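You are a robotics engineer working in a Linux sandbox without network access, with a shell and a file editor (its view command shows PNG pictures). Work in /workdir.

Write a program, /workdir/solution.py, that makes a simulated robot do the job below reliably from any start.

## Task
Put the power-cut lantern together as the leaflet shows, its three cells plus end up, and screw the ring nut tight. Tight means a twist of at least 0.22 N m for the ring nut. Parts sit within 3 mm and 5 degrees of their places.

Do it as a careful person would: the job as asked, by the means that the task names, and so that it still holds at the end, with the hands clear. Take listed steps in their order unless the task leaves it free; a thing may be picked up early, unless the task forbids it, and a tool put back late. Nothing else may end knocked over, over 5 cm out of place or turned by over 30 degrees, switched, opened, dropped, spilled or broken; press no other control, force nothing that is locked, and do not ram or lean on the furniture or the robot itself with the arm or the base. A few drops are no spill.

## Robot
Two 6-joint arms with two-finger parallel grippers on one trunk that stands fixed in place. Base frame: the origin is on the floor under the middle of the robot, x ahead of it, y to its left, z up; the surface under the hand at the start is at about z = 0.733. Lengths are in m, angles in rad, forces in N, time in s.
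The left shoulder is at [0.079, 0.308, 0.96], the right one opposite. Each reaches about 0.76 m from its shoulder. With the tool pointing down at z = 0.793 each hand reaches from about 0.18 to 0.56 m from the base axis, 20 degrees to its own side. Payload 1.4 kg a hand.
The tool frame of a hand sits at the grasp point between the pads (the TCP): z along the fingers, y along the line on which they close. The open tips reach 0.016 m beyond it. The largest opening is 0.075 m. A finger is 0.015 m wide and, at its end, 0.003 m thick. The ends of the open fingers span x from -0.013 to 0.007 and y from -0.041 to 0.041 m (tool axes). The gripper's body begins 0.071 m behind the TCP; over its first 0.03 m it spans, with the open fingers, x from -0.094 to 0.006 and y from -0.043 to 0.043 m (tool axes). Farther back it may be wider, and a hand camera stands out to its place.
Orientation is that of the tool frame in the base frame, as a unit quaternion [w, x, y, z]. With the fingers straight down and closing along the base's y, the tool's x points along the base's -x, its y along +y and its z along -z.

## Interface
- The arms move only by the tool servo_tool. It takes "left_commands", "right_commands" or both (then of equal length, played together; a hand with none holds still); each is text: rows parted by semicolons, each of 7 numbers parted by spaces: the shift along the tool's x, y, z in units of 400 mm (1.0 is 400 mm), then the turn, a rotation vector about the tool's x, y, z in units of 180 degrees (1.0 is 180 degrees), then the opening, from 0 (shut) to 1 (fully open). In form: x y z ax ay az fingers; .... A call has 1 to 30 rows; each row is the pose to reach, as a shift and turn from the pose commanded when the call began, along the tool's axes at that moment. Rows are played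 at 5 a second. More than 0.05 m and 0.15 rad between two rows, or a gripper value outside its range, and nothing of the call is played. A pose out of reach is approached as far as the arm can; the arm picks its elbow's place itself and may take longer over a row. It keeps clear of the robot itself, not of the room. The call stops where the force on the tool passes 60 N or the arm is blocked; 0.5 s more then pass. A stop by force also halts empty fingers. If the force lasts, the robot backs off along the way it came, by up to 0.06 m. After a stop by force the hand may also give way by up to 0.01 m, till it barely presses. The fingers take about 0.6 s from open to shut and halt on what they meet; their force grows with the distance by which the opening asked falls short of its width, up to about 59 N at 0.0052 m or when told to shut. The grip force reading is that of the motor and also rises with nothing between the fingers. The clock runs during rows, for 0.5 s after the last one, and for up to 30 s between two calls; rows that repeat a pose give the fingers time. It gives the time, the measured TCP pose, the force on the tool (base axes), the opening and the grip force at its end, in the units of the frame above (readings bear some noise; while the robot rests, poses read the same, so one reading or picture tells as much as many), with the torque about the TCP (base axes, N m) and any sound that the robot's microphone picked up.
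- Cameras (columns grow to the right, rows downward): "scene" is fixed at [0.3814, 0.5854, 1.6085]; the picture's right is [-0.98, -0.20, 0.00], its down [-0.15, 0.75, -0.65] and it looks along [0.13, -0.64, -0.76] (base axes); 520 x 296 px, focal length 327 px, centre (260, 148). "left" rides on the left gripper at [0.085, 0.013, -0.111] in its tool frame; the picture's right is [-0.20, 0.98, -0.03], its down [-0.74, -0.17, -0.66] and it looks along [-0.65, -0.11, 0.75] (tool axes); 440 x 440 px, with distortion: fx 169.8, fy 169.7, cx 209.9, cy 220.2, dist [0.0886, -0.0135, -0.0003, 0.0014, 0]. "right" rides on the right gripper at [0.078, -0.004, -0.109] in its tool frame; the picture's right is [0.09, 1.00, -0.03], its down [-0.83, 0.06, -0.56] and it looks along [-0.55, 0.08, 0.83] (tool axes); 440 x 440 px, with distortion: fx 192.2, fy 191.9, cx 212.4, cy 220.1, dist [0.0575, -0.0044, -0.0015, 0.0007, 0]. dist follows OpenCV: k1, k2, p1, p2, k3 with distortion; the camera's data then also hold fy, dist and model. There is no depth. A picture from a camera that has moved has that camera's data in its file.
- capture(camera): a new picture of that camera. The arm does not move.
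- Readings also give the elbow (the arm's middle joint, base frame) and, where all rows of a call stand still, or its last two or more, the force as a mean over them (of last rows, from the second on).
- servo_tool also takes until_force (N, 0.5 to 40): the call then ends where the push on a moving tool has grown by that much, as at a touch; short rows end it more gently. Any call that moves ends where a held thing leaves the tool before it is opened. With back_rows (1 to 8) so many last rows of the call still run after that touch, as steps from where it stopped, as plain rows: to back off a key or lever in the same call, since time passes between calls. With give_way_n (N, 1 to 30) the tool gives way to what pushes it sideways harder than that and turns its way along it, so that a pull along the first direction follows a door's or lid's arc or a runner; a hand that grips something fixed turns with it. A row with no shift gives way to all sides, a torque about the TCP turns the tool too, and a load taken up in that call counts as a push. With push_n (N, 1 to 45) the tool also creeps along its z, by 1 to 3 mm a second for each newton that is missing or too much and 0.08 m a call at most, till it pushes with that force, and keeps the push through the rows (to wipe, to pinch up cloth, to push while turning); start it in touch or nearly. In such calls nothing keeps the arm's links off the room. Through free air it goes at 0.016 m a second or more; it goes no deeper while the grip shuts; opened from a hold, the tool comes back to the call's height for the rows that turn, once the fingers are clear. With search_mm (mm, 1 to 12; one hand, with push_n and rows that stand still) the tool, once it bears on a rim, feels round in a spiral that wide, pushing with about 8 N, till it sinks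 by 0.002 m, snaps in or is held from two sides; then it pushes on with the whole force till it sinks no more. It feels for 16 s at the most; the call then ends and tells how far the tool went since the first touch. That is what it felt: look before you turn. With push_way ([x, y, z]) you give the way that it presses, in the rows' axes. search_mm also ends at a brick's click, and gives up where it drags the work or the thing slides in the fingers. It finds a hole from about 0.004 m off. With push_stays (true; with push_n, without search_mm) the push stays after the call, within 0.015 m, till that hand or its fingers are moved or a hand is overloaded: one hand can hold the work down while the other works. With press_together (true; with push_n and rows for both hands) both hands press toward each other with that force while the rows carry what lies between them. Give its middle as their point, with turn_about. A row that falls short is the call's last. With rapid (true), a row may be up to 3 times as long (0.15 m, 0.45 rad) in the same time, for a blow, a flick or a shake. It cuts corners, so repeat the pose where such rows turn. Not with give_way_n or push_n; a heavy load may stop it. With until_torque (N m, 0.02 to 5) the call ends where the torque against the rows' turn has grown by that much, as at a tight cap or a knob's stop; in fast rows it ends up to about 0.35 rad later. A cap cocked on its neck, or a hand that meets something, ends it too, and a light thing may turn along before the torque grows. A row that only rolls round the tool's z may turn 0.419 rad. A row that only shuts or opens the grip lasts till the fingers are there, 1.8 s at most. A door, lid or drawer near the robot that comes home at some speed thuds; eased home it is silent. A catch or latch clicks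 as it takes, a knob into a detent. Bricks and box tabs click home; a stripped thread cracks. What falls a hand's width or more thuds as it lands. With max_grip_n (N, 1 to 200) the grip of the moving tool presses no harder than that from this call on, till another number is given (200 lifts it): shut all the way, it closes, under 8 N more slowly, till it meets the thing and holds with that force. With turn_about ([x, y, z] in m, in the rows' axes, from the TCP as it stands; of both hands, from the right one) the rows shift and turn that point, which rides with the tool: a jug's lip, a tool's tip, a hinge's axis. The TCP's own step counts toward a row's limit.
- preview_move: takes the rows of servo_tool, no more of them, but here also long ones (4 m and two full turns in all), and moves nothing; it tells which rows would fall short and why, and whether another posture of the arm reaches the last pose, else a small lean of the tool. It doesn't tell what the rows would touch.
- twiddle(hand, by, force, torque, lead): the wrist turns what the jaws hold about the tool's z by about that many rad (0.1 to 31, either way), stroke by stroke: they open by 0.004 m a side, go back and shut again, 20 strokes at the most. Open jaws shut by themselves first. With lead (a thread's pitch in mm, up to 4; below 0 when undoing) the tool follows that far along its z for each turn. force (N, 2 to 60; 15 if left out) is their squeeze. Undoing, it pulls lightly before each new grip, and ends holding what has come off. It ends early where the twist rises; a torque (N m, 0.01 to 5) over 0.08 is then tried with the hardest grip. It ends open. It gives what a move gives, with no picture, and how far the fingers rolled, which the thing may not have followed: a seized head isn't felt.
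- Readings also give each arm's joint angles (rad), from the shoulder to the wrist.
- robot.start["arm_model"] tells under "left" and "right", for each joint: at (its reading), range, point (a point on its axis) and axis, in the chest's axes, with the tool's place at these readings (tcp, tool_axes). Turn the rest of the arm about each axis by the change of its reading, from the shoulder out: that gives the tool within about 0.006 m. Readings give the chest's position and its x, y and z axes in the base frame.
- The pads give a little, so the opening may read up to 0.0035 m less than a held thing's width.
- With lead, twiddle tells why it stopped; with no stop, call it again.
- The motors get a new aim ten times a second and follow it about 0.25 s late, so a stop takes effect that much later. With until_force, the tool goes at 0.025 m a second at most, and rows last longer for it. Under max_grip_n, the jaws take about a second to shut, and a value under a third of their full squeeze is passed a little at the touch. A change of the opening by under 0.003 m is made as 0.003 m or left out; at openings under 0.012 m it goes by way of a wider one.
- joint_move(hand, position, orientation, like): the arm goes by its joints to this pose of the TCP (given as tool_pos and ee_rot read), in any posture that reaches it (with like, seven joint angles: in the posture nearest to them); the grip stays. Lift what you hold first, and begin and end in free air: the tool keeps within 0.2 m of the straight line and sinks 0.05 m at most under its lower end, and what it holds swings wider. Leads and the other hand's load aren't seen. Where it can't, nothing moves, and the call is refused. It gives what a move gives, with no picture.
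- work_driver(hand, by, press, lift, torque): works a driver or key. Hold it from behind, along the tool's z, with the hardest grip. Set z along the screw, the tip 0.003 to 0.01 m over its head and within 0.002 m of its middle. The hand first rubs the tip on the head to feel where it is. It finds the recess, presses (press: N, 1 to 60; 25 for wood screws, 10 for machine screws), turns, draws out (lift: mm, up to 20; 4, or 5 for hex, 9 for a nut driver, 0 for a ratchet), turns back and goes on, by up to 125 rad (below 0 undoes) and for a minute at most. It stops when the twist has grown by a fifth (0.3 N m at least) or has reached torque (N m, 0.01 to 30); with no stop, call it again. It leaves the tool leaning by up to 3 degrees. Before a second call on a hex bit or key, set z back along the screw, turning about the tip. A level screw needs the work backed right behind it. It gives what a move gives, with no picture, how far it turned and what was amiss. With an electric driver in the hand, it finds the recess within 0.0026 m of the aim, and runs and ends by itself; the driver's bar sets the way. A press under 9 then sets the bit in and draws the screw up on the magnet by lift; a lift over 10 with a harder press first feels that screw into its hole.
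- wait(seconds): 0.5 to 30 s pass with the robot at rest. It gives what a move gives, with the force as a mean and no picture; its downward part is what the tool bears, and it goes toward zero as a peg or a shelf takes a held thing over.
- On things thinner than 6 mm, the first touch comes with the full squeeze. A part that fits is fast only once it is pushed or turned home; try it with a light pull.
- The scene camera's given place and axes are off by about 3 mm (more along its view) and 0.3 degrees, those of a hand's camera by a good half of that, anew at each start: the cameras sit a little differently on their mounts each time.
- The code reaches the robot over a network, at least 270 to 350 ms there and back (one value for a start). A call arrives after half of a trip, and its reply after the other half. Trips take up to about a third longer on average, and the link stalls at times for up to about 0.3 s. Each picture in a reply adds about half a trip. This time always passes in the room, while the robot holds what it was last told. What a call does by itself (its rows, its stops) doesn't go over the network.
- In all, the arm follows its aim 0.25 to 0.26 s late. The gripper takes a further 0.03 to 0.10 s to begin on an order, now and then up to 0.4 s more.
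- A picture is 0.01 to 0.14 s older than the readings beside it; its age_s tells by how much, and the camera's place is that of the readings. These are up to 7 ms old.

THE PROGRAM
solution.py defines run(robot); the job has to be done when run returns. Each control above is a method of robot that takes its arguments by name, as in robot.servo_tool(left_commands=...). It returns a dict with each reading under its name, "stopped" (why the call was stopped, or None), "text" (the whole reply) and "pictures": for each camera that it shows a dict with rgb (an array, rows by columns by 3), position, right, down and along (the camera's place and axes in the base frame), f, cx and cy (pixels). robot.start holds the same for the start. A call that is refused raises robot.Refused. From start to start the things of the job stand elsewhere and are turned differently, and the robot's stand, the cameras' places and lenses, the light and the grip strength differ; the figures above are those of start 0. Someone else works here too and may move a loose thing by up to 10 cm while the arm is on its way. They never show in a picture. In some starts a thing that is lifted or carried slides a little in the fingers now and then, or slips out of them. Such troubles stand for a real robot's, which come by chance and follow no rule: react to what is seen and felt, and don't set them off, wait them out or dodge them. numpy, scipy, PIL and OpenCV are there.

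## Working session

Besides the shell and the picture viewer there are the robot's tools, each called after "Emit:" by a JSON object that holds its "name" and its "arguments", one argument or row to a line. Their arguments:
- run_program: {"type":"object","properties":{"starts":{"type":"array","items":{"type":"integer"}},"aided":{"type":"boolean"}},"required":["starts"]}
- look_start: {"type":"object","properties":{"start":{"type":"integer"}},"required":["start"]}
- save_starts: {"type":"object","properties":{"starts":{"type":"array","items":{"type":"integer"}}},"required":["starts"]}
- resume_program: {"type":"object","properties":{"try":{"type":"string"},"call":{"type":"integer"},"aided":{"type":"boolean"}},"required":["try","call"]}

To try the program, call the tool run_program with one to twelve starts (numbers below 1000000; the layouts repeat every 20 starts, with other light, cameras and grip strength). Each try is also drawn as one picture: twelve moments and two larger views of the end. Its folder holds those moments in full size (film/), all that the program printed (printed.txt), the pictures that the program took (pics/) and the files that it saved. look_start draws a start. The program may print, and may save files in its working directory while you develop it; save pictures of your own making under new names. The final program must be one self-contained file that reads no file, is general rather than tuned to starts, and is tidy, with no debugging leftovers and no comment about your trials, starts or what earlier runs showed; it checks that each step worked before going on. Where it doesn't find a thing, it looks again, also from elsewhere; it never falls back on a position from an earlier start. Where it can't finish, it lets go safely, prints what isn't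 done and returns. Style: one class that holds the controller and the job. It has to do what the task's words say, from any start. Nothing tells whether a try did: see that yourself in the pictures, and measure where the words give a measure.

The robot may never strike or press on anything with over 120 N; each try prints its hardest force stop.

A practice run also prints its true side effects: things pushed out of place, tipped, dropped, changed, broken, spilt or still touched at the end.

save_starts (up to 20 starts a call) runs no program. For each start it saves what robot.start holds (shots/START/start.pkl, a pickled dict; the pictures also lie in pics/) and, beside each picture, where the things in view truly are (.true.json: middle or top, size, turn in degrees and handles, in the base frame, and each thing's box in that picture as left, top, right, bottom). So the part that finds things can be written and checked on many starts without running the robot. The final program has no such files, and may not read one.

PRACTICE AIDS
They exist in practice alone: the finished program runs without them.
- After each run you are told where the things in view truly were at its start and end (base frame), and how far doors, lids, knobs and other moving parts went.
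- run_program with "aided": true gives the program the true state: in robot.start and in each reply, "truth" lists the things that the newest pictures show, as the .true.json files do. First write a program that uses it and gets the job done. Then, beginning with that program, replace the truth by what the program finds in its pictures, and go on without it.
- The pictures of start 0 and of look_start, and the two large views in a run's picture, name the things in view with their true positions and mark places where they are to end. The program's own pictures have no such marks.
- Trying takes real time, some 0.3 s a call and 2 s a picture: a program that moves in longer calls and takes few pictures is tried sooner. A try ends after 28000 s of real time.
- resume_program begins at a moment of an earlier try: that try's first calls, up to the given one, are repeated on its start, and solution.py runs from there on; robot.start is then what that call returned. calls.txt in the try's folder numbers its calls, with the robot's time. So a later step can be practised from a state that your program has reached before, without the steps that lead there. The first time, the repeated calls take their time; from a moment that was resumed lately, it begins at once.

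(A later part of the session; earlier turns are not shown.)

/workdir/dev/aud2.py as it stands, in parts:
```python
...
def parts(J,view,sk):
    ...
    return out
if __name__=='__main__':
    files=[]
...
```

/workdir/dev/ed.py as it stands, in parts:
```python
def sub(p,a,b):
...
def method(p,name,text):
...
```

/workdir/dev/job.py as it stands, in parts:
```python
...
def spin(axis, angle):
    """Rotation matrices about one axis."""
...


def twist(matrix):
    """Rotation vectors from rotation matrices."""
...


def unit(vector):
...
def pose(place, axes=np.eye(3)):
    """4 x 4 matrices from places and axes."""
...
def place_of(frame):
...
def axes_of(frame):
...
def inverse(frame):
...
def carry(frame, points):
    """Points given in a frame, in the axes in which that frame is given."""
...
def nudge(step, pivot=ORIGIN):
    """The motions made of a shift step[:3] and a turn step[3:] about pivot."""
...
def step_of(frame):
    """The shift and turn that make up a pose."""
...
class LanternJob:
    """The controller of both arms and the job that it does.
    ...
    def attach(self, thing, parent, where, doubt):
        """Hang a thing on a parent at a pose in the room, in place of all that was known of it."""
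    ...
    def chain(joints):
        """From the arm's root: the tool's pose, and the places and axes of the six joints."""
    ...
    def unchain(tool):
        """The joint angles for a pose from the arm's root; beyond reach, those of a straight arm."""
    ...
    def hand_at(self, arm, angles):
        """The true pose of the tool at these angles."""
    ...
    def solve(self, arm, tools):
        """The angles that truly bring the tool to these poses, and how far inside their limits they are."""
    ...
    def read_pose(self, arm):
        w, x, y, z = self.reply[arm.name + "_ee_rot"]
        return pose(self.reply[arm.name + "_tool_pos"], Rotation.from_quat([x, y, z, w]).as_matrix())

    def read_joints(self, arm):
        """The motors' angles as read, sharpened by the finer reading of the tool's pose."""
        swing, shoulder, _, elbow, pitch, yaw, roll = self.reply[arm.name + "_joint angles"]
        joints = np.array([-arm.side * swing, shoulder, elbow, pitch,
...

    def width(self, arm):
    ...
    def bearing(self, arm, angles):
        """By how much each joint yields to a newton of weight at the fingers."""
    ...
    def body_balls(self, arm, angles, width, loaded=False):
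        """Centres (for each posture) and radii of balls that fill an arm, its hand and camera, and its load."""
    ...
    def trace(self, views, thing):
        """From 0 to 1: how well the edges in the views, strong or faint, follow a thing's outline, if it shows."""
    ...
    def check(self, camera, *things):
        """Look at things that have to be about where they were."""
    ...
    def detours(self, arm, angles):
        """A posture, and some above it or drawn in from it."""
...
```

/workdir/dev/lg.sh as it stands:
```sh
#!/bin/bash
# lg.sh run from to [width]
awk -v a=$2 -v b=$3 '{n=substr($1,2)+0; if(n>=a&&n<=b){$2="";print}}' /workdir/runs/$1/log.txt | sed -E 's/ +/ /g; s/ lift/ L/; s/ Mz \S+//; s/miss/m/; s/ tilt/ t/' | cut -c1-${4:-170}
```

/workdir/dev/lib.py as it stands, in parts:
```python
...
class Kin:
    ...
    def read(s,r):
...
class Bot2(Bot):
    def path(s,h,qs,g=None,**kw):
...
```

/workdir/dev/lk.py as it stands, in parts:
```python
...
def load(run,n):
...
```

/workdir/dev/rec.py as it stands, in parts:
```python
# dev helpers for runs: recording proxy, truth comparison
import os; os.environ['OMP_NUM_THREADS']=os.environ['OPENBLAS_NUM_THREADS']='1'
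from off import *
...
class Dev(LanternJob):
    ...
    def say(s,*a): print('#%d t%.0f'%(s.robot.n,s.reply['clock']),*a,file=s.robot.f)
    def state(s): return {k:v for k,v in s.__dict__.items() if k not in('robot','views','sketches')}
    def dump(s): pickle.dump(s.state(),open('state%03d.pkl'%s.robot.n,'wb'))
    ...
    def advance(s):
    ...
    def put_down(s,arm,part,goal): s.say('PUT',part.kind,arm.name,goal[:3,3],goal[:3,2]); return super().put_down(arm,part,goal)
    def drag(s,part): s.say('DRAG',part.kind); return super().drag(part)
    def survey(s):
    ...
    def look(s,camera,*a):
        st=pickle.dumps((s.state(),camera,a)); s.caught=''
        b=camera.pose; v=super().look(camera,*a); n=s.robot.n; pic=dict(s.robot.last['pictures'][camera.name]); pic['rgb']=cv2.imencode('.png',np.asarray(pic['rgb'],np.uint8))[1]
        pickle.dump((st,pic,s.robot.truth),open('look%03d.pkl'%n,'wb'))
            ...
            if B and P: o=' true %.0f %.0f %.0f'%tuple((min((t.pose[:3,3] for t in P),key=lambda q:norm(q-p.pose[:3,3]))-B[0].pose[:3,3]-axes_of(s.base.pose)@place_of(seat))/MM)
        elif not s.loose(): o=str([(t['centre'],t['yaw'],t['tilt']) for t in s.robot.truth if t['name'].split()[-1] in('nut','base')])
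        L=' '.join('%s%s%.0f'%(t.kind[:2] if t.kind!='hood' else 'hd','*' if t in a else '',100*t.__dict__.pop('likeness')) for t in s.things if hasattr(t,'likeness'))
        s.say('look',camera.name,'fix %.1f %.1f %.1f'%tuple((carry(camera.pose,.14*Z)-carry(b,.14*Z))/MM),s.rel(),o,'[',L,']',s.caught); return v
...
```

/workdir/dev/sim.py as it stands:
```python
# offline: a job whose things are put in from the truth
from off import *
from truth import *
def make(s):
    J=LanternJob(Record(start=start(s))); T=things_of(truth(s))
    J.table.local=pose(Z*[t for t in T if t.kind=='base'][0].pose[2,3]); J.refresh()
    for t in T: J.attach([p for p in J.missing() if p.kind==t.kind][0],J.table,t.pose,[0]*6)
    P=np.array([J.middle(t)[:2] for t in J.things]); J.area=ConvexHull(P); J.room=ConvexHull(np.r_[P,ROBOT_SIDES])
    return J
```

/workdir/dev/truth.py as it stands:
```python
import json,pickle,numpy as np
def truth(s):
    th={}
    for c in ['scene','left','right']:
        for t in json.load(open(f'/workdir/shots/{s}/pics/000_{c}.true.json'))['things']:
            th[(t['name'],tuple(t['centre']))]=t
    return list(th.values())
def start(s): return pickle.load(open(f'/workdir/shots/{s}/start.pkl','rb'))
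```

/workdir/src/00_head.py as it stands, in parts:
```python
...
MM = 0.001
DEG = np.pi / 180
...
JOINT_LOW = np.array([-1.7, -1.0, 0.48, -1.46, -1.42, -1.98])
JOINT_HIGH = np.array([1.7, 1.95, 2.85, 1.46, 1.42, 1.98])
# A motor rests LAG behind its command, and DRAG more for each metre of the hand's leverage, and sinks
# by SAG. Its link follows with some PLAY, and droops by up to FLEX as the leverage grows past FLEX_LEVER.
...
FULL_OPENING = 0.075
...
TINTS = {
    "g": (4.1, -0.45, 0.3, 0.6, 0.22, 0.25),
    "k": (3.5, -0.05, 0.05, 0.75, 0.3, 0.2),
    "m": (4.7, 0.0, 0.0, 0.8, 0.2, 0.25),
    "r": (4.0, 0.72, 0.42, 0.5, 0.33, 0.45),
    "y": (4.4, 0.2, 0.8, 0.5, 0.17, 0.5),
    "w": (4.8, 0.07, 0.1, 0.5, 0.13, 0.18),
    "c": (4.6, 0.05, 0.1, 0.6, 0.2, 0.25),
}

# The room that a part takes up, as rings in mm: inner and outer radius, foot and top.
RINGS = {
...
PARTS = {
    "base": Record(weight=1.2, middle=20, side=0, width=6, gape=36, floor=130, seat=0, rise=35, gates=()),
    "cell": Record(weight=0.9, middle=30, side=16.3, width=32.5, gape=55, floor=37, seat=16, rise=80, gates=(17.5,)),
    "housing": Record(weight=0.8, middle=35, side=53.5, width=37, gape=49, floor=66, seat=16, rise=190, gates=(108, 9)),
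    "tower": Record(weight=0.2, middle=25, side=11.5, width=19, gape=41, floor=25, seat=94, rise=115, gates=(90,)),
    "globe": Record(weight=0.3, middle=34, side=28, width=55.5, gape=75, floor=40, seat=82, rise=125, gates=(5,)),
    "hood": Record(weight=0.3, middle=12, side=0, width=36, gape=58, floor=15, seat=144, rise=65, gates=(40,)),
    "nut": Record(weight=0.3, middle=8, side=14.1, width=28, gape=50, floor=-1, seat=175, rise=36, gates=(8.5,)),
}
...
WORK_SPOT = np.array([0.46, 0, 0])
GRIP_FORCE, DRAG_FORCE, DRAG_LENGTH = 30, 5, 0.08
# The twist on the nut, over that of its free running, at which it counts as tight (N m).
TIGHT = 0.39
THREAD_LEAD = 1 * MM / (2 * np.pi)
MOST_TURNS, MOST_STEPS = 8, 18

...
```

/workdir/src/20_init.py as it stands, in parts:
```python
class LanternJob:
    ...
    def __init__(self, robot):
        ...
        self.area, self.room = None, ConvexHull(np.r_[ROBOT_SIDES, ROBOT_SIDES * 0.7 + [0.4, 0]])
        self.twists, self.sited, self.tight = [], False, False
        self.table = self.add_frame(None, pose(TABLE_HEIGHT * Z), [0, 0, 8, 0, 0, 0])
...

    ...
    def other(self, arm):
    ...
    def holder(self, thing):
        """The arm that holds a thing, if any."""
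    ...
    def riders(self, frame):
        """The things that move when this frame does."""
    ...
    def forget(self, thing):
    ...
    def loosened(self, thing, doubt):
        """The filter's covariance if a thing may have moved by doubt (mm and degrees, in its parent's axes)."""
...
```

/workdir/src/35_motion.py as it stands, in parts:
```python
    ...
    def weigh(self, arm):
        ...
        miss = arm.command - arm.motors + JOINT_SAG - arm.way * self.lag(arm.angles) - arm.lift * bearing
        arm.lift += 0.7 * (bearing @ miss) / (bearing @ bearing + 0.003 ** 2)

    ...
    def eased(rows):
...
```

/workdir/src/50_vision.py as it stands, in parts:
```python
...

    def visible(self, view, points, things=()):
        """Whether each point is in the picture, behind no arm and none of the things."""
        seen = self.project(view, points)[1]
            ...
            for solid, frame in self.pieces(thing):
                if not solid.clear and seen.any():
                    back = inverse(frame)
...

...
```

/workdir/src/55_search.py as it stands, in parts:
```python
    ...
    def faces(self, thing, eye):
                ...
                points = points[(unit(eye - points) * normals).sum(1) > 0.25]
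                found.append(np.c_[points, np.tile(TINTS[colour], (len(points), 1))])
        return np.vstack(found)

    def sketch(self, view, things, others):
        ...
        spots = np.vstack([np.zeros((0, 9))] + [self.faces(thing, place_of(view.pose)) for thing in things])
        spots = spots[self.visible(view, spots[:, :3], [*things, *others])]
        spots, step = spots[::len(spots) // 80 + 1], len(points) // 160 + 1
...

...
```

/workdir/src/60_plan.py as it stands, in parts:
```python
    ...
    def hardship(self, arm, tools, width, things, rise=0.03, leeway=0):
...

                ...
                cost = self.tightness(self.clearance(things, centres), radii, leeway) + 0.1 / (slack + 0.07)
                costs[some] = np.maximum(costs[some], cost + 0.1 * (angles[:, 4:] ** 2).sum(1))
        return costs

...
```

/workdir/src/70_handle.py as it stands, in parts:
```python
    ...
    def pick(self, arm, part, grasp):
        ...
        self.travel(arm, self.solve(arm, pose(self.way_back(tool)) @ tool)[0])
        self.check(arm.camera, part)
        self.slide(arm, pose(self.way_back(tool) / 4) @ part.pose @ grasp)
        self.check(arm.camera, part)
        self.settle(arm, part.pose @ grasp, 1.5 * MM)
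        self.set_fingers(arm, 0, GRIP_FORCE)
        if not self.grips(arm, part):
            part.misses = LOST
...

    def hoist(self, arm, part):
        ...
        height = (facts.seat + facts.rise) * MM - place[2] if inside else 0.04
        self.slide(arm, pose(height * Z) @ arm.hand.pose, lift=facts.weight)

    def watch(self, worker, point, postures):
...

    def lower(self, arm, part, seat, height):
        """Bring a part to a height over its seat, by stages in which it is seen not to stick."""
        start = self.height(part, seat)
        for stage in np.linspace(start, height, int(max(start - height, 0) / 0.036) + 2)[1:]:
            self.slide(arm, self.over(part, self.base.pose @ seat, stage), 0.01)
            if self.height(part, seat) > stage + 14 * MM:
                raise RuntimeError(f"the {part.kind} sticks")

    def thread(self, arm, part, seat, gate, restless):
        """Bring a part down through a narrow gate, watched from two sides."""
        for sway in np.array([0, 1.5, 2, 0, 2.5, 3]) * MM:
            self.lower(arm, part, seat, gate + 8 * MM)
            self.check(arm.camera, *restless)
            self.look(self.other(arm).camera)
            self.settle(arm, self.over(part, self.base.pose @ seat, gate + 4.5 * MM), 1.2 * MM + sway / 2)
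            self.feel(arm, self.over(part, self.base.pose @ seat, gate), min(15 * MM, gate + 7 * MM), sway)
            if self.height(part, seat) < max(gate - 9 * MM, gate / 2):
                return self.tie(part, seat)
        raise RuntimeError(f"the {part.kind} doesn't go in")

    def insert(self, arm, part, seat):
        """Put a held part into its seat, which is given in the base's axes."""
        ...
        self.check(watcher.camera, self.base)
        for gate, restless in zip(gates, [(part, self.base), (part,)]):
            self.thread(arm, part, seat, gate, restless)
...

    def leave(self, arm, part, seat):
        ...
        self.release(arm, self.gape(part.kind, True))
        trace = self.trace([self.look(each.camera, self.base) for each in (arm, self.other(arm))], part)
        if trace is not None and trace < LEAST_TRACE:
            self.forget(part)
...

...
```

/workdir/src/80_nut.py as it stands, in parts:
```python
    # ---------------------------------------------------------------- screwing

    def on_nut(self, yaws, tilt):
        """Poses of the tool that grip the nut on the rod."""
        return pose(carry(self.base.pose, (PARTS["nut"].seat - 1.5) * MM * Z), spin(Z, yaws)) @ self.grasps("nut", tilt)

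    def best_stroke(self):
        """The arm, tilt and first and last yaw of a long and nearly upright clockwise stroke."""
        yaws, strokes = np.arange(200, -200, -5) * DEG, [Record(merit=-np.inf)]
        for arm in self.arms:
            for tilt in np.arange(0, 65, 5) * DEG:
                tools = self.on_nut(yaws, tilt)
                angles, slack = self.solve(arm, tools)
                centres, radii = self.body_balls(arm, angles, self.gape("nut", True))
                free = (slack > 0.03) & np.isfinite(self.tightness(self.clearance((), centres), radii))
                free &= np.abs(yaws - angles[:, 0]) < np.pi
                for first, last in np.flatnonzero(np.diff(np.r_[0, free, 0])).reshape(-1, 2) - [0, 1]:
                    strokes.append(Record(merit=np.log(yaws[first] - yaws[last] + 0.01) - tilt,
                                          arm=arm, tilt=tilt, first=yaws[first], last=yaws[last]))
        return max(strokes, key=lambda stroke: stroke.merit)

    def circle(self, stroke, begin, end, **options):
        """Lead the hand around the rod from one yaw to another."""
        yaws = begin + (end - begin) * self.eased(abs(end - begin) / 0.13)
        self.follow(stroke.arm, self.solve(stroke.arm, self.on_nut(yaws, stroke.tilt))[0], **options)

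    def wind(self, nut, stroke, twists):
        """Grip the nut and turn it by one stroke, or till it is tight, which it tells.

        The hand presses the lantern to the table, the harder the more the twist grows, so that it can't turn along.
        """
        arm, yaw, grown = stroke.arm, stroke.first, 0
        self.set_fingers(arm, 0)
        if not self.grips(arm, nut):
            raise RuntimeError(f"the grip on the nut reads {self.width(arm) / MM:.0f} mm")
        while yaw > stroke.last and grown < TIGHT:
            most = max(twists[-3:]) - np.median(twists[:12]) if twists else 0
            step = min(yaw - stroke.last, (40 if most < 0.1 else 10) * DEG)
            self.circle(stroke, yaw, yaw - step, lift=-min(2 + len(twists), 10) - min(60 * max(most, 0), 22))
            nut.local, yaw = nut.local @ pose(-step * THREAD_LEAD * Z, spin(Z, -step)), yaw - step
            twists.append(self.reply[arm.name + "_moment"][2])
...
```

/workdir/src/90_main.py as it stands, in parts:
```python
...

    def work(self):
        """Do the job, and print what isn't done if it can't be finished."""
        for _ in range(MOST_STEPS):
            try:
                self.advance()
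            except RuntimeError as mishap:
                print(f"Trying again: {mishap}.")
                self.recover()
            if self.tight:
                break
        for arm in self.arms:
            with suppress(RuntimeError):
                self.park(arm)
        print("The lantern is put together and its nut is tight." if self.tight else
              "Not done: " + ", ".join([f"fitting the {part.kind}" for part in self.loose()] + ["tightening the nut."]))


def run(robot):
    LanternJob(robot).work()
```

```bash
cd /workdir/dev; ./lg.sh 024_start9 255 300 150 | grep -E "INSERT|slide" | cut -c1-110 | tail -22; cat > wt.py <<'E'
from lk import *
R={};seen=set()
for f in sorted(sum((glob.glob('/workdir/runs/%s*/look*.pkl'%r) for r in sys.argv[1:]),[])):
    st,pic,T=pickle.load(open(f,'rb')); d,cam,a=pickle.loads(st)
    J=LanternJob.__new__(LanternJob); J.__dict__.update(d)
    for arm in J.arms:
        p=J.load(arm)
        if tuple(arm.command) in seen or not p or arm.motors[2]<.8: continue
        seen.add(tuple(arm.command)); q=place_of(inverse(J.base.pose)@p.pose)
        if p is not J.base and norm(q[:2])<.04 and q[2]/MM<PARTS[p.kind].seat+PARTS[p.kind].gates[0]+4: continue
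        b=J.bearing(arm,arm.angles); m=arm.command-arm.motors+JOINT_SAG-arm.way*J.lag(arm.angles)
        R.setdefault(p.kind,{}).setdefault(f.split('/')[-2],[]).append((b@m,b@b))
for k,v in R.items(): print(k,[(len(x),round(float(np.divide(*np.sum(x,0))),2)) for x in v.values()])
E
python3 wt.py 024
```

```text
#255 r slide put_down m -0.4 -0.5 0.9 L 0.39 w 34.2 Fz 2
#257 r slide put_down m 3.3 2.0 4.6 L 0.39 w 34.2 Fz 2
#259 r slide release m -1.7 -0.5 -1.4 L 0.00 w 58.2 Fz -2
#264 l slide pick m 1.6 -1.3 3.0 L 0.00 w 58.2 Fz 1
#266 l slide settle m 0.4 -0.4 0.9 L 0.00 w 58.2 Fz 2
#268 l slide hoist m -0.6 0.5 -2.7 L 0.30 w 34.9 Fz -4
#269 INSERT hood left
#274 l slide thread m -0.4 0.0 -3.3 L -0.04 w 34.9 Fz 2 rel -0.6 0.2 42.5 t 0.6 -0.1
#277 l slide settle m -1.3 0.6 -0.4 L -0.04 w 34.9 Fz -4 rel -1.3 0.6 43.8 t 0.3 -0.2
#278 l slide settle m -1.3 0.6 -11.7 L -0.04 w 34.9 Fz 1 rel -1.8 0.8 32.3 t 1.1 -0.5
#279 l slide settle m -1.0 0.4 -5.6 L -0.04 w 34.9 Fz -3 rel -1.4 0.5 38.4 t 0.7 -0.3
#280 l slide settle m -0.0 -0.2 4.3 L -0.04 w 34.9 Fz -1 rel 0.1 -0.4 48.4 t -0.4 0.3
#281 l slide lower m -1.1 0.6 -4.1 L -0.04 w 34.9 Fz 1 rel -1.2 0.5 23.1 t 0.4 -0.2
#282 l slide thread m -0.5 1.1 -4.1 L -0.04 w 34.9 Fz 0 rel -0.6 1.2 8.0 t 0.4 -0.4
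#285 l slide settle m -0.4 0.0 -2.3 L -0.04 w 34.9 Fz 0 rel -0.5 0.1 7.7 t 0.2 -0.1
#286 l slide settle m -0.3 -0.1 -2.0 L -0.04 w 34.9 Fz -2 rel -0.4 -0.0 8.0 t 0.2 -0.1
#287 l slide settle m -0.4 -0.0 -0.9 L -0.04 w 34.9 Fz -1 rel -0.4 -0.0 9.1 t 0.1 -0.1
#288 l slide lower m 0.1 -0.3 3.7 L -0.04 w 34.9 Fz 1 rel 0.2 -0.4 -2.2 t -0.1 0.1
#292 l slide release m -0.1 -0.1 2.3 L 0.00 w 45.8 Fz -3 rel 1.1 -0.1 -0.9 t -0.2 0.2
#298 r slide pick m 1.8 1.2 0.2 L 0.00 w 50.2 Fz 2
#300 r slide settle m 1.3 0.8 -0.2 L 0.00 w 50.2 Fz 3
base [(3, 4.82), (3, 4.23)]
cell [(8, 0.85), (6, 1.01), (6, 1.1)]
housing [(6, 0.93), (2, 0.94), (3, 0.3)]
tower [(3, 0.4), (3, 0.25), (1, -0.22)]
globe [(2, 0.27), (45, -0.62), (3, 0.22)]
hood [(3, 1.38), (4, 0.34)]
nut [(3, 0.15), (3, -0.08)]
```

```bash
cd /workdir/dev; cat > dr.py <<'E'
from lk import *
for run in sys.argv[1:]:
  R={'left':[],'right':[]};seen=set()
  for f in sorted(glob.glob('/workdir/runs/%s/look*.pkl'%run)):
    st,pic,T=pickle.load(open(f,'rb')); d,cam,a=pickle.loads(st)
    J=LanternJob.__new__(LanternJob); J.__dict__.update(d)
    for arm in J.arms:
        if tuple(arm.command) in seen or J.load(arm) or arm.lift: continue
        seen.add(tuple(arm.command))
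        exp=arm.motors-JOINT_SAG+arm.way*J.lag(arm.angles)
        A,B=J.chain(exp)[0],J.chain(arm.command)[0]
        R[arm.name].append(np.r_[int(f[-7:-4]),place_of(A-B)/MM,twist(axes_of(A)@axes_of(B).T)*1000])
  for k,v in R.items():
    print(run,k,*[np.round(np.median(c,0)).astype(int) for c in np.array_split(np.array(v),5)])
E
python3 dr.py 024_start2 024_start9 024_start6; ./lg.sh 024_start2 25 37 | grep -v look
```

```text
024_start2 left [20  1  0  0  1 -4  2] [211   0   0   1   0   0   1] [267   0  -1   1  -4  -3   0] [374   1   1   1   0  -5   2] [444   1  -1   1  -1  -2   0]
024_start2 right [18  0  0  0 -1 -4 -1] [71  0 -1 -2 -2  1  2] [178   0   0   0  -2   1   1] [243   0  -1  -1  -3   4  -1] [340   0   0   0  -2  -3   0]
024_start9 left [24  0  0  0  1  1 -1] [164   0   1   0   0  -1  -1] [265   0   0  -1  -3   1   0] [381   1   0  -2  -4  -2  -1] [465   1   0  -1  -4  -3   0]
024_start9 right [18  0 -1  1  1 -2  2] [86  1  0  0  2  0  1] [162   0   0   0  -2  -3   0] [236   0  -1   0  -1   0   1] [297   0   0   1   0   1   1]
024_start6 left [15  0  1  1  5 -2 -1] [98  1  0  0  1 -1 -3] [190   0   0   0   3   0   1] [366   0   1   0   1   1   0] [531   0   1  -1   0  -1  -2]
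024_start6 right [11  1  1  0  0 -3  3] [46 -1  1  0  0  0  1] [102  -1   0   1   0  -6   2] [168   0   0   1  -2  -2  -1] [600  -1   0   0  -1   0   6]
#26 r slide settle m -1.1 -0.0 -0.7 L 0.00 w 36.0 Fz -0
#28 r slide hoist m -14.8 -7.8 -32.1 L 1.20 w 5.7 Fz -8
#29 PUT base right [0.5 0.04 0.7296] [0. 0. 1.]
#30 r travel bring m -4.4 -1.9 -6.4 L 3.58 w 5.7 Fz -6
#32 r slide put_down m -0.6 -0.5 -0.2 L 4.48 w 5.7 Fz -3
#34 r slide put_down m 2.0 1.3 5.0 L 4.48 w 5.7 Fz 1
#36 r slide release m -2.0 2.1 -4.2 L 0.00 w 35.8 Fz -3
#37 STEP
#37 PICK cell right angle 50 [ 0.4484 -0.3851 0.7597]
```

```bash
cd /workdir/dev; cat > /tmp/e.py <<'E'
import sys; sys.path.insert(0,'/workdir/dev')
from ed import *
sub('00_head.py','"base": Record(weight=1.2','"base": Record(weight=4.3')
sub('00_head.py','"hood": Record(weight=0.3','"hood": Record(weight=0.7')
sub('00_head.py','"cell": Record(weight=0.9','"cell": Record(weight=1.0')
sub('00_head.py','"nut": Record(weight=0.3','"nut": Record(weight=0.2')
sub('35_motion.py','arm.lift += 0.7 * (bearing @ miss) / (bearing @ bearing + 0.003 ** 2)','arm.lift = max(arm.lift + (bearing @ miss) / (bearing @ bearing + 0.02 ** 2), 0)')
sub('70_handle.py','''        self.slide(arm, pose(height * Z) @ arm.hand.pose, lift=facts.weight)
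''','''        weight = sum(PARTS[thing.kind].weight for thing in self.riders(part))
        self.slide(arm, pose(height * Z) @ arm.hand.pose, lift=weight)
''')
sub('60_plan.py','''                costs[some] = np.maximum(costs[some], cost + 0.1 * (angles[:, 4:] ** 2).sum(1))
''','''                cost += 0.1 * (angles[:, 4:] ** 2).sum(1) + 3 * np.maximum(STEADY_ELBOW - angles[:, 2], 0)
                costs[some] = np.maximum(costs[some], cost)
''')
sub('00_head.py','''# A motor rests LAG''','''# With its elbow straighter than this, the arm follows small steps badly.
STEADY_ELBOW = 0.9
# A motor rests LAG''')
sub('50_vision.py','''    def visible(self, view, points, things=()):
        """Whether each point is in the picture, behind no arm and none of the things."""''','''    def visible(self, view, points, things=(), through_glass=True):
        """Whether each point is in the picture, behind no arm and none of the things."""''')
sub('50_vision.py','if not solid.clear and seen.any():','if not (solid.clear and through_glass) and seen.any():')
sub('55_search.py','spots = spots[self.visible(view, spots[:, :3], [*things, *others])]','spots = spots[self.visible(view, spots[:, :3], [*things, *others], False)]')
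sub('55_search.py','''                found.append(np.c_[points, np.tile(TINTS[colour], (len(points), 1))])
''','''                aloft = solid.clear and frame[2, 3] > self.table.pose[2, 3] + 0.03
                found.append(np.c_[points, np.tile(ANY_TINT if aloft else TINTS[colour], (len(points), 1))])
''')
sub('00_head.py','''    "c": (4.6, 0.05, 0.1, 0.6, 0.2, 0.25),
}
''','''    "c": (4.6, 0.05, 0.1, 0.6, 0.2, 0.25),
}
ANY_TINT = (4.0, 0.0, 0.0, 9.0, 9.0, 9.0)
''')
method('70_handle.py','lower','''
    def lower(self, arm, part, seat, height):
        """Bring a part to a height over its seat, by stages in which it must not stick."""
        start, goal = self.height(part, seat), self.base.pose @ seat
        for stage in np.linspace(start, height, int(max(start - height, 0) / 0.036) + 2)[1:]:
            self.slide(arm, self.over(part, goal, stage), 0.01)
            if (short := self.height(part, seat) - stage) > 14 * MM:
                self.feel(arm, self.over(part, goal, stage + short), short + 5 * MM, 3 * MM)
            if self.height(part, seat) - stage > 14 * MM:
                raise RuntimeError(f"the {part.kind} sticks")
''')
method('70_handle.py','thread','''
    def thread(self, arm, part, seat, gate, restless):
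        """Bring a part down through a narrow gate, watched from two sides."""
        for sway in np.array([0, 1.5, 2, 0, 2.5, 3]) * MM:
            self.lower(arm, part, seat, gate + 8 * MM)
            self.check(self.other(arm).camera, *restless)
            self.check(arm.camera, part)
            self.settle(arm, self.over(part, self.base.pose @ seat, gate + 4.5 * MM), 1.2 * MM + sway / 2)
            self.feel(arm, self.over(part, self.base.pose @ seat, gate), min(15 * MM, gate + 7 * MM), sway)
            if self.height(part, seat) < max(gate - 9 * MM, gate / 2):
                return self.tie(part, seat)
        raise RuntimeError(f"the {part.kind} doesn't go in")
''')
sub('70_handle.py','zip(gates, [(part, self.base), (part,)])','zip(gates, [[self.base], []])')
sub('70_handle.py','''            self.check(arm.camera, part)
            self.look(watcher.camera)
            if self.height(part, seat) < 2.8 * MM:
                return self.leave(arm, part, seat)
            self.feel(arm, self.over(part, self.base.pose @ seat, 0), 10 * MM, sway)
''','''            self.check(arm.camera, part)
            self.look(watcher.camera)
            if (height := self.height(part, seat)) < 2.8 * MM:
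                return self.leave(arm, part, seat)
            self.feel(arm, self.over(part, self.base.pose @ seat, height), height + 12 * MM, sway)
''')
sub('70_handle.py','''        trace = self.trace([self.look(each.camera, self.base) for each in (arm, self.other(arm))], part)
''','''        trace = self.trace([self.look(self.other(arm).camera, self.base), self.look(arm.camera)], part)
''')
open('/workdir/src/80_nut.py','w').write('''    # ---------------------------------------------------------------- screwing

    def on_nut(self, yaws, tilt):
        """Poses of the tool that grip the nut on the rod."""
        return pose(carry(self.base.pose, self.nut_level * Z), spin(Z, yaws)) @ self.grasps("nut", tilt)

    def best_stroke(self):
        """The arm, tilt and first and last yaw of a long and nearly upright clockwise stroke."""
        yaws, strokes = np.arange(200, -200, -5) * DEG, []
        for arm in self.arms:
            for tilt in np.arange(0, 65, 5) * DEG:
                angles, slack = self.solve(arm, self.on_nut(yaws, tilt))
                centres, radii = self.body_balls(arm, angles, self.gape("nut"))
                free = (slack > 0.05) & np.isfinite(self.tightness(self.clearance((), centres), radii))
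                free &= (np.abs(yaws - angles[:, 0]) < np.pi) & (angles[:, 2] > STEADY_ELBOW - 0.05)
                pressed = angles - MOST_PRESS * self.bearing(arm, angles)
                free &= ((pressed > JOINT_LOW) & (pressed < JOINT_HIGH)).all(1)
                for first, last in np.flatnonzero(np.diff(np.r_[0, free, 0])).reshape(-1, 2) - [0, 1]:
                    strokes.append(Record(merit=np.log(yaws[first] - yaws[last] + 0.01) - tilt,
                                          arm=arm, tilt=tilt, first=yaws[first], last=yaws[last]))
        if not strokes:
            raise RuntimeError("no hand can turn the nut where it is")
        return max(strokes, key=lambda stroke: stroke.merit)

    def circle(self, stroke, begin, end, **options):
        """Lead the hand around the rod from one yaw to another."""
        yaws = begin + (end - begin) * self.eased(abs(end - begin) / 0.13)
        self.follow(stroke.arm, self.solve(stroke.arm, self.on_nut(yaws, stroke.tilt))[0], **options)

    def growth(self, count):
        """By how much the last twists on the nut exceed that of its free running."""
        return np.array(self.twists[-count:]) - np.median(self.twists[:24]) if self.twists else np.zeros(1)

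    def wind(self, nut, stroke):
        """Turn the gripped nut by one stroke, or till it is tight, and give the yaw reached.

        The hand presses the lantern to the table, the harder the more the twist grows, so that it can't
        turn along. If it still does, for long and against a firm twist, the nut is tight as well.
        """
        arm, yaw = stroke.arm, stroke.first
        while yaw > stroke.last + DEG and not self.tight:
            grown = max(self.growth(3).max() - 0.05, 0)
            step = (yaw - stroke.last) / np.ceil((yaw - stroke.last) / ((41 if grown < 0.04 else 10) * DEG))
            self.circle(stroke, yaw, yaw - step, lift=-min(min(3 + 2 * len(self.twists), 14) + 100 * grown, MOST_PRESS))
            nut.local, yaw = nut.local @ pose(-step * THREAD_LEAD * Z, spin(Z, -step)), yaw - step
            self.twists.append(self.reply[arm.name + "_moment"][2])
            self.tight = self.growth(1)[0] > TIGHT or np.median(self.growth(19)) > FIRM
        self.circle(stroke, yaw, yaw, lift=0)
        self.doubt = self.loosened(nut, [0, 0, 0.3, 0, 0, 10])
        return yaw

    def screw(self, nut):
        """Screw the nut down the rod till it is tight."""
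        stroke = self.best_stroke()
        arm, yaw = stroke.arm, (stroke.first + stroke.last) / 2
        tool = self.on_nut(yaw, stroke.tilt + 0.3)
        self.park(self.other(arm))
        arm.opening = self.gape("nut")
        self.travel(arm, self.solve(arm, pose(0.7 * self.way_back(tool)) @ tool)[0])
        self.check(arm.camera, self.base)
        self.slide(arm, self.on_nut(yaw, stroke.tilt), 0.008)
        for _ in range(int(MOST_TURNS * 2 * np.pi / (stroke.first - stroke.last + 0.1))):
            self.circle(stroke, yaw, stroke.first)
            self.check(arm.camera, self.base)
            self.settle(arm, self.on_nut(stroke.first, stroke.tilt), 2 * MM)
            self.set_fingers(arm, 0)
            if self.grips(arm, nut):
                yaw = self.wind(nut, stroke)
            else:
                # The hood's knob below the nut is wider than it, the ring above is thinner.
                self.nut_level += 2 * MM * np.sign(self.width(arm) - PARTS["nut"].width * MM)
                yaw = stroke.first
            self.set_fingers(arm, self.gape("nut"))
            if self.tight:
                self.circle(stroke, yaw, (stroke.first + stroke.last) / 2)
                return self.slide(arm, pose(0.7 * self.way_back(tool)) @ tool)
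        raise RuntimeError("the nut doesn't get tight")

''')
sub('20_init.py','self.twists, self.sited, self.tight = [], False, False','self.twists, self.nut_level = [], (PARTS["nut"].seat + 0.5) * MM\n        self.sited = self.tight = False')
sub('00_head.py','''# The twist on the nut, over that of its free running, at which it counts as tight (N m).
TIGHT = 0.39
''','''# The twist on the nut, over that of its free running, at which it counts as tight at once or in the long run (N m).
TIGHT, FIRM = 0.39, 0.28
''')
sub('00_head.py','GRIP_FORCE, DRAG_FORCE, DRAG_LENGTH = 30, 5, 0.08','GRIP_FORCE, MOST_PRESS, DRAG_FORCE, DRAG_LENGTH = 30, 30, 5, 0.08')
sub('00_head.py','MOST_TURNS, MOST_STEPS = 8, 18','MOST_TURNS, MOST_STEPS = 8, 24')
method('90_main.py','recover','''
    def recover(self, arm):
        """After a mishap: find out what an arm still holds, and get its hand free."""
        load = self.load(arm)
        self.set_fingers(arm, 0 if load else min(self.width(arm) + 0.012, FULL_OPENING), GRIP_FORCE)
        if load and self.grips(arm, load):
            return self.hoist(arm, load)
        if load:
            for seat in self.seats(load.kind):
                if norm(place_of(self.base.pose @ seat - load.pose)[:2]) < 0.01:
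                    return self.leave(arm, load, seat)
            self.forget(load)
        if arm.lift or self.crowding(arm, arm.angles[None]) < 0.01:
            self.slide(arm, pose(self.way_back(arm.hand.pose)) @ arm.hand.pose, lift=0)

    def retire(self, arm):
        """Put down what an arm holds, and take it out of the way."""
        if load := self.load(arm):
            self.put_down(arm, load, self.route(load, self.rests(load), False).goal)
        self.park(arm)
''')
s=open('/workdir/src/90_main.py').read(); i=s.index('    def work(')
open('/workdir/src/90_main.py','w').write(s[:i]+'''    def work(self):
        """Do the job, and print what isn't done if it can't be finished."""
        mishaps = (RuntimeError, self.robot.Refused)
        for _ in range(MOST_STEPS):
            try:
                self.advance()
            except mishaps as mishap:
                print(f"Trying again: {mishap}.")
                for arm in self.arms:
                    with suppress(*mishaps):
                        self.recover(arm)
            if self.tight:
                break
        for arm in self.arms:
            with suppress(*mishaps):
                self.retire(arm)
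        undone = [f"fitting the {part.kind}" for part in self.loose()] + ["tightening the nut"]
        print("The lantern is put together and its nut is tight." if self.tight else f"Not done: {', '.join(undone)}.")


def run(robot):
    LanternJob(robot).work()
''')
# dev log
sub('/workdir/dev/rec.py','''100*t.__dict__.pop('likeness')) for t in s.things if hasattr(t,'likeness'))''','''100*x) for t,x in s.traced+[(t,LanternJob.trace(s,[v],t)) for t in s.things if s.holder(t)] if x is not None and (t in a or t is s.base or s.holder(t) or x<.35))''')
sub('/workdir/dev/rec.py',"s.caught=''\n","s.caught=''; s.traced=[]\n")
sub('/workdir/dev/rec.py',"('robot','views','sketches')","('robot','views','sketches','traced')")
sub('/workdir/dev/rec.py',"    def drag(s,part)","""    def trace(s,views,t):
        x=super().trace(views,t); s.traced.append((t,x))
        if len(views)>1: s.say('TRACE',t.kind,x)
        return x
    def screw(s,nut):
        k=s.best_stroke(); s.say('SCREW',k.arm.name,*np.round(np.array([k.tilt,k.first,k.last])/DEG),place_of(s.base.pose)); super().screw(nut)
    def set_fingers(s,arm,*a): super().set_fingers(arm,*a); a[0] or s.say('grip %.1f'%(s.width(arm)/MM))
    def drag(s,part)""")
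sub('/workdir/dev/rec.py',"o=str([(t['centre'],t['yaw'],t['tilt']) for t in s.robot.truth if t['name'].split()[-1] in('nut','base')])","o=' '.join('%s %.0f %.0f %.0f y%.0f t%.0f'%(t['name'][-4:],*np.multiply(t['centre'][:2]+t['foot_top_z'][:1],1000),t['yaw'],t['tilt']) for t in s.robot.truth if t['name'].split()[-1] in('nut','base'))")
E
python3 /tmp/e.py; ./build.sh; (timeout 560 python3 t9.py 0 > /tmp/t9a.txt 2>&1 & timeout 560 python3 t9.py 1 > /tmp/t9b.txt 2>&1; wait); sort -n /tmp/t9a.txt /tmp/t9b.txt
```

```text
 0 0.55 -0.12  58.7 -> 0.54 -0.08  21.0 (1.2) ce  2.1r  ce  2.4l  ce  2.7r  ho  5.3l  to  1.9r  gl  2.1r  ho  2.3r  nu  2.3l   0.5 9 10s
 1 0.72  0.12 154.9 -> 0.46  0.20  67.7 (1.5) ce  2.0r  ce  2.4l  ce  2.6l  ho  5.4l  to  2.0l  gl  2.0l  ho  infl  nu  8.0l*  0.3 8 10s
 2 0.54 -0.04  59.5 -> 0.46 -0.04  21.3 (1.3) ce  2.2l  ce  2.4r  ce  2.6l  ho  5.3l  to  2.0l  gl  2.0r  ho  2.3r  nu  2.6l   0.5 10 11s
 3 0.65 -0.08  64.3 -> 0.62 -0.04  25.7 (1.3) ce  2.0r  ce  2.6r  ce  4.4l  ho  5.3r  to  2.2r  gl  2.1r  ho  3.0r  nu  4.2r   0.3 6 6s
 4 0.57 -0.03  66.9 -> 0.34  0.04  29.8 (1.4) ce  2.1r  ce  2.4r  ce  2.5l  ho  5.6r  to  2.0r  gl  2.3l  ho  2.3r  nu  8.0r*  0.4 8 12s
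 5 0.33 -0.38  61.8 -> 0.38 -0.04  21.5 (1.5) ce  2.2r  ce  2.2l  ce  2.8r  ho  5.4l  to  2.0l  gl  2.0r  ho  2.3r  nu  2.6r   0.4 7 8s
 6 0.48 -0.18  21.9                           ce  2.1l  ce  2.3l  ce  2.6r  ho  5.4l  to  2.1r  gl  2.2l  ho  2.3r  nu  2.8r   0.4 1 2s
 7 0.52  0.05  62.2 -> 0.46 -0.00  28.8 (1.2) ce  2.0l  ce  2.1r  ce  2.5l  ho  5.3l  to  1.9l  gl  1.9r  ho  2.5r  nu  9.0l*  0.4 9 12s
 8 0.49 -0.04  25.5                           ce  2.0l  ce  2.2r  ce  2.5l  ho  5.4l  to  1.9r  gl  2.5l  ho  3.3r  nu  2.2r   0.4 1 2s
 9 0.65 -0.01 104.3 -> 0.58 -0.00  63.2 (1.3) ce  2.0r  ce  2.8r  ce  5.1l  ho  5.3r  to  2.1r  gl  2.3l  ho  infl  nu  2.3r   0.4 8 9s
10 0.60  0.09  41.0 -> 0.54 -0.00  22.1 (1.2) ce  2.0r  ce  2.4r  ce  2.9l  ho  5.4l  to  2.1r  gl  2.2r  ho  2.6r  nu  2.6r   0.4 9 9s
11 0.60 -0.06  62.5                           ce  2.0r  ce  2.9l  ce  4.3r  ho  5.5l  to  2.1r  gl  2.2r  ho  infl  nu  2.1r   0.3 5 6s
12 0.42 -0.02  24.5                           ce  2.1l  ce  2.3r  ce  4.1l  ho  5.3l  to  2.8r  gl  2.1r  ho  2.5l  nu  3.8r   0.5 1 2s
13 0.56 -0.12  24.2                           ce  2.1r  ce  2.3l  ce  4.4r  ho  5.7l  to  1.9r  gl  2.0r  ho  2.4r  nu  3.8r   0.4 1 2s
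14 0.57 -0.02  58.8 -> 0.42  0.04  21.2 (1.3) ce  2.2l  ce  2.4r  ce  2.5l  ho  5.4l  to  2.1r  gl  2.1l  ho  2.3r  nu  2.2r   0.4 10 10s
15 0.63 -0.03  67.9 -> 0.54 -0.04  21.8 (1.3) ce  2.1l  ce  2.2r  ce  7.7r* ho  5.3l  to  2.0r  gl  2.0l  ho  2.3r  nu  2.9r   0.4 8 10s
16 0.47  0.07  61.0 -> 0.46  0.08  23.0 (1.3) ce  2.1l  ce  2.3r  ce  2.8l  ho  5.4l  to  2.0l  gl  2.0r  ho  3.1r  nu  3.3r   0.4 9 10s
17 0.55 -0.16  73.9 -> 0.54 -0.16  65.5 (1.3) ce  2.0r  ce  2.4l  ce  infl  ho  5.4r  to  4.3l  gl  2.0r  ho  2.3r  nu  2.4r   0.5 5 6s
18 0.69 -0.01  88.1 -> 0.54  0.04  21.3 (1.3) ce  2.0l  ce  2.3r  ce  2.4l  ho  5.3l  to  2.0r  gl  2.0r  ho  2.5r  nu  2.7r   0.3 7 8s
19 0.67  0.11 101.2 -> 0.58  0.12  61.4 (1.3) ce  2.1l  ce  3.3l  ce  8.3l* ho  5.4l  to  1.9l  gl  2.0l  ho  infl  nu  2.6l   0.2 5 6s
```

```bash
cd /workdir/dev; cat > mock.py <<'E'
# kinematic smoke test without pictures: mock.py start...
import os; os.environ['OMP_NUM_THREADS']=os.environ['OPENBLAS_NUM_THREADS']='1'
from sim import *
import traceback
class Bot:
    class Refused(Exception): pass
    def __init__(s,J): s.J=J; s.r=dict(J.reply); s.cmd={a.name:J.chain(a.command)[0] for a in J.arms}; s.q={a.name:a.motors for a in J.arms}; s.t=0; s.n=0; s.turn=0
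    def servo_tool(s,max_grip_n=0,**k):
        J=s.J; (key,text),=k.items(); h=key[:-9]; arm=J.arms[h=='right']; R=np.array([r.split() for r in text.split(';')],float); assert len(R)<=30 and 0<=R[0,6]<=1
        P=s.cmd[h]@nudge(R[:,:6]*np.repeat([.4,np.pi],3)); d=step_of(inverse(np.r_[[s.cmd[h]],P[:-1]])@P)
        assert norm(d[:,:3],axis=1).max()<.05 and norm(d[:,3:],axis=1).max()<.15,d
        s.cmd[h]=P[-1]; q=s.q[h]; C=J.unchain(P)
        for c in C-arm.lift*J.bearing(arm,arm.angles if arm.lift<0 else C):
            L=J.lag(q); q=np.clip(q,c+JOINT_SAG-L,c+JOINT_SAG+L)
        s.q[h]=q; T=pose(arm.origin)@J.chain(q)[0]; w=R[-1,6]*.075
        if w==0: t=min(J.things,key=lambda t:norm(carry(t.pose,(PARTS[t.kind].floor+10)*MM*Z)-carry(arm.hand.pose,PAD))); w=PARTS[t.kind].width*MM
        s.t+=len(R)/5+.85; s.n+=1; nut=J.parts[-1]
        s.r=dict(s.r,**{h+'_tool_pos':T[:3,3],h+'_ee_rot':np.roll(Rotation.from_matrix(T[:3,:3]).as_quat(),1),h+'_width':w,'stopped':None,'text':'','clock':s.t,
            h+'_moment':[0,0,.08+(.0065*360*max(171-nut.local[2,3]/MM,0) if nut.parent is J.base else 0)],
            h+'_joint angles':[-arm.side*q[0],q[1],0,q[2],q[3],arm.side*q[4]+np.pi/2,-arm.side*q[5]]})
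        return s.r
class M(LanternJob):
    def look(s,camera,*a): s.robot.t+=1.3; s.robot.n+=1
    def trace(s,*a): return None
    def drag(s,p):
        w=p.pose; super().drag(p); a=min(s.arms,key=lambda a:norm(a.origin-w[:3,3])); s.attach(p,s.table,pose(.08*unit((a.origin-w[:3,3])*[1,1,0]))@w,[0]*6); s.o+=' drag'
    def put_down(s,a,p,g): s.o+=' put-'+p.kind; super().put_down(a,p,g)
    def screw(s,n): k=s.best_stroke(); s.o+=' t%d screw %d %d'%(s.robot.t,k.tilt/DEG+.1,(k.first-k.last)/DEG); super().screw(n)
if __name__=='__main__':
    for st in sys.argv[1:]:
        J=make(int(st)); J.__class__=M; J.robot=Bot(J); J.o=''; t=time.time(); job.print=lambda x:setattr(J,'o',J.o+' ['+x[:60]+']')
        try: J.work()
        except Exception: traceback.print_exc(-3)
        print(st,J.o.replace(' [The lantern is put together and its nut is tight.]',' OK'),J.robot.n,'calls %d s sim, %d s'%(J.robot.t,time.time()-t),flush=True)
E
(timeout 560 python3 mock.py 0 2 4 6 8 10 12 14 16 18 > /tmp/ma.txt 2>&1 & timeout 560 python3 mock.py 1 3 5 7 9 11 13 15 17 19 > /tmp/mb.txt 2>&1; wait); cat /tmp/ma.txt /tmp/mb.txt | cut -c1-300
```

```text
0  put-base t554 screw 40 120 OK 345 calls 854 s sim, 13 s
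2  put-base t551 screw 20 145 OK 349 calls 850 s sim, 14 s
4  put-base put-nut t592 screw 0 225 OK 343 calls 862 s sim, 15 s
6  t530 screw 5 220 OK 310 calls 805 s sim, 5 s
8  t512 screw 25 115 OK 335 calls 824 s sim, 5 s
10  put-base t551 screw 45 100 OK 367 calls 891 s sim, 14 s
12  t552 screw 10 185 OK 326 calls 850 s sim, 5 s
14  put-base t544 screw 5 220 OK 324 calls 816 s sim, 13 s
16  [Trying again: the right arm finds no free way.] put-base t558 screw 10 185 OK 341 calls 855 s sim, 22 s
18  put-base t551 screw 45 115 OK 350 calls 876 s sim, 12 s
1  put-base drag put-nut t642 screw 5 225 OK 352 calls 915 s sim, 22 s
3  put-base t575 screw 60 94 OK 372 calls 931 s sim, 12 s
5  put-base t551 screw 0 230 OK 327 calls 818 s sim, 13 s
7  put-base put-nut t581 screw 25 115 OK 367 calls 891 s sim, 16 s
9  put-base drag t567 screw 60 100 OK 374 calls 912 s sim, 19 s
11  drag t523 screw 60 105 OK 349 calls 865 s sim, 10 s
13  t519 screw 40 119 OK 329 calls 819 s sim, 6 s
15  put-base t564 screw 45 115 OK 354 calls 892 s sim, 14 s
17  put-base [Trying again: the right arm finds no free way.] [Trying again: the right arm finds no free way.] [Trying again: the right arm finds no free way.] [Trying again: the right arm finds no free way.] [Trying again: the right arm finds no free way.] [Trying again: the right arm finds no free
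19  put-base drag put-hood t653 screw 45 110 OK 382 calls 967 s sim, 15 s
```

```bash
cd /workdir/dev; cat > /tmp/q.py <<'E'
import sys; sys.path.insert(0,'/workdir/dev')
from mock import *
class N(M):
    def pick(s,a,p,g): print('pick',p.kind,a.name,p.pose[:2,3]); super().pick(a,p,g)
    def travel(s,arm,goal):
        try: super().travel(arm,goal)
        except RuntimeError:
            print([f.name for f in traceback.extract_stack()][-4:],arm.name,arm.opening,s.width(arm),arm.hand.pose[:3,3],s.hand_at(arm,goal)[:3,3],s.hand_at(arm,goal)[:3,2],goal,s.other(arm).hand.pose[:3,3])
            print(1000*s.crowding(arm,np.array(s.detours(arm,arm.angles))),1000*s.crowding(arm,np.array(s.detours(arm,goal))))
            print([int(1000*s.crowding(arm,np.linspace(arm.angles,v,20)).min()) for v in s.detours(arm,arm.angles)],[int(1000*s.crowding(arm,np.linspace(goal,v,20)).min()) for v in s.detours(arm,goal)])
            raise KeyError
for st in (16,17):
    J=make(st); J.__class__=N; J.robot=Bot(J); J.o=''
    try: J.work()
    except KeyError: print([(t.kind,t.pose[:2,3]) for t in J.things])
E
python3 /tmp/q.py
```

```text
pick base left [0.47 0.07]
['pick', 'pick', 'park', 'travel'] right 0.075 0.0749 [ 0.36 -0.47  0.95] [ 0.3  -0.36  1.03] [ 0.31  0.14 -0.94] [-0.29 -0.2   1.79  1.27  0.23 -0.69] [0.37 0.3  0.95]
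[-85.57 -46.49  -7.09   7.34  14.11   5.94 100.14  54.43 130.6 ] [ 27.83  41.2   76.13 111.85 124.08 148.07 165.58 153.47 174.7 ]
[-85, -85, -85, -85, -85, -85, -85, -85, -85] [27, 25, 27, 21, 27, 19, 24, 21, 22]
[('base', array([0.47, 0.07])), ('cell', array([ 0.54, -0.07])), ('cell', array([0.63, 0.26])), ('cell', array([0.4 , 0.45])), ('housing', array([0.53, 0.36])), ('tower', array([0.46, 0.26])), ('globe', array([ 0.52, -0.14])), ('hood', array([0.66, 0.  ])), ('nut', array([ 0.46, -0.05]))]
pick base right [ 0.55 -0.16]
pick cell right [ 0.55 -0.06]
['advance', 'insert', 'bring', 'travel'] right 0 0.0325 [ 0.54 -0.05  0.83] [ 0.56 -0.17  0.89] [ 0.3  -0.57 -0.77] [ 0.53  1.06  0.84  1.26 -0.7  -1.52] [0.3  0.36 1.03]
[ 38.72  63.91  51.1   80.91  91.42  84.41 101.7  100.56 178.42] [  3.91  -3.    82.66  -1.45  91.33  30.9  102.05  73.82 120.62]
[38, 38, 38, 38, 38, 38, 38, 38, 38] [3, -3, -5, -7, -2, -5, -4, -3, -3]
[('cell', array([0.41, 0.23])), ('cell', array([0.69, 0.02])), ('housing', array([0.6 , 0.06])), ('tower', array([0.49, 0.28])), ('globe', array([0.48, 0.13])), ('hood', array([0.44, 0.02])), ('nut', array([ 0.45, -0.1 ])), ('base', array([ 0.54, -0.16])), ('cell', array([ 0.55, -0.06]))]
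```

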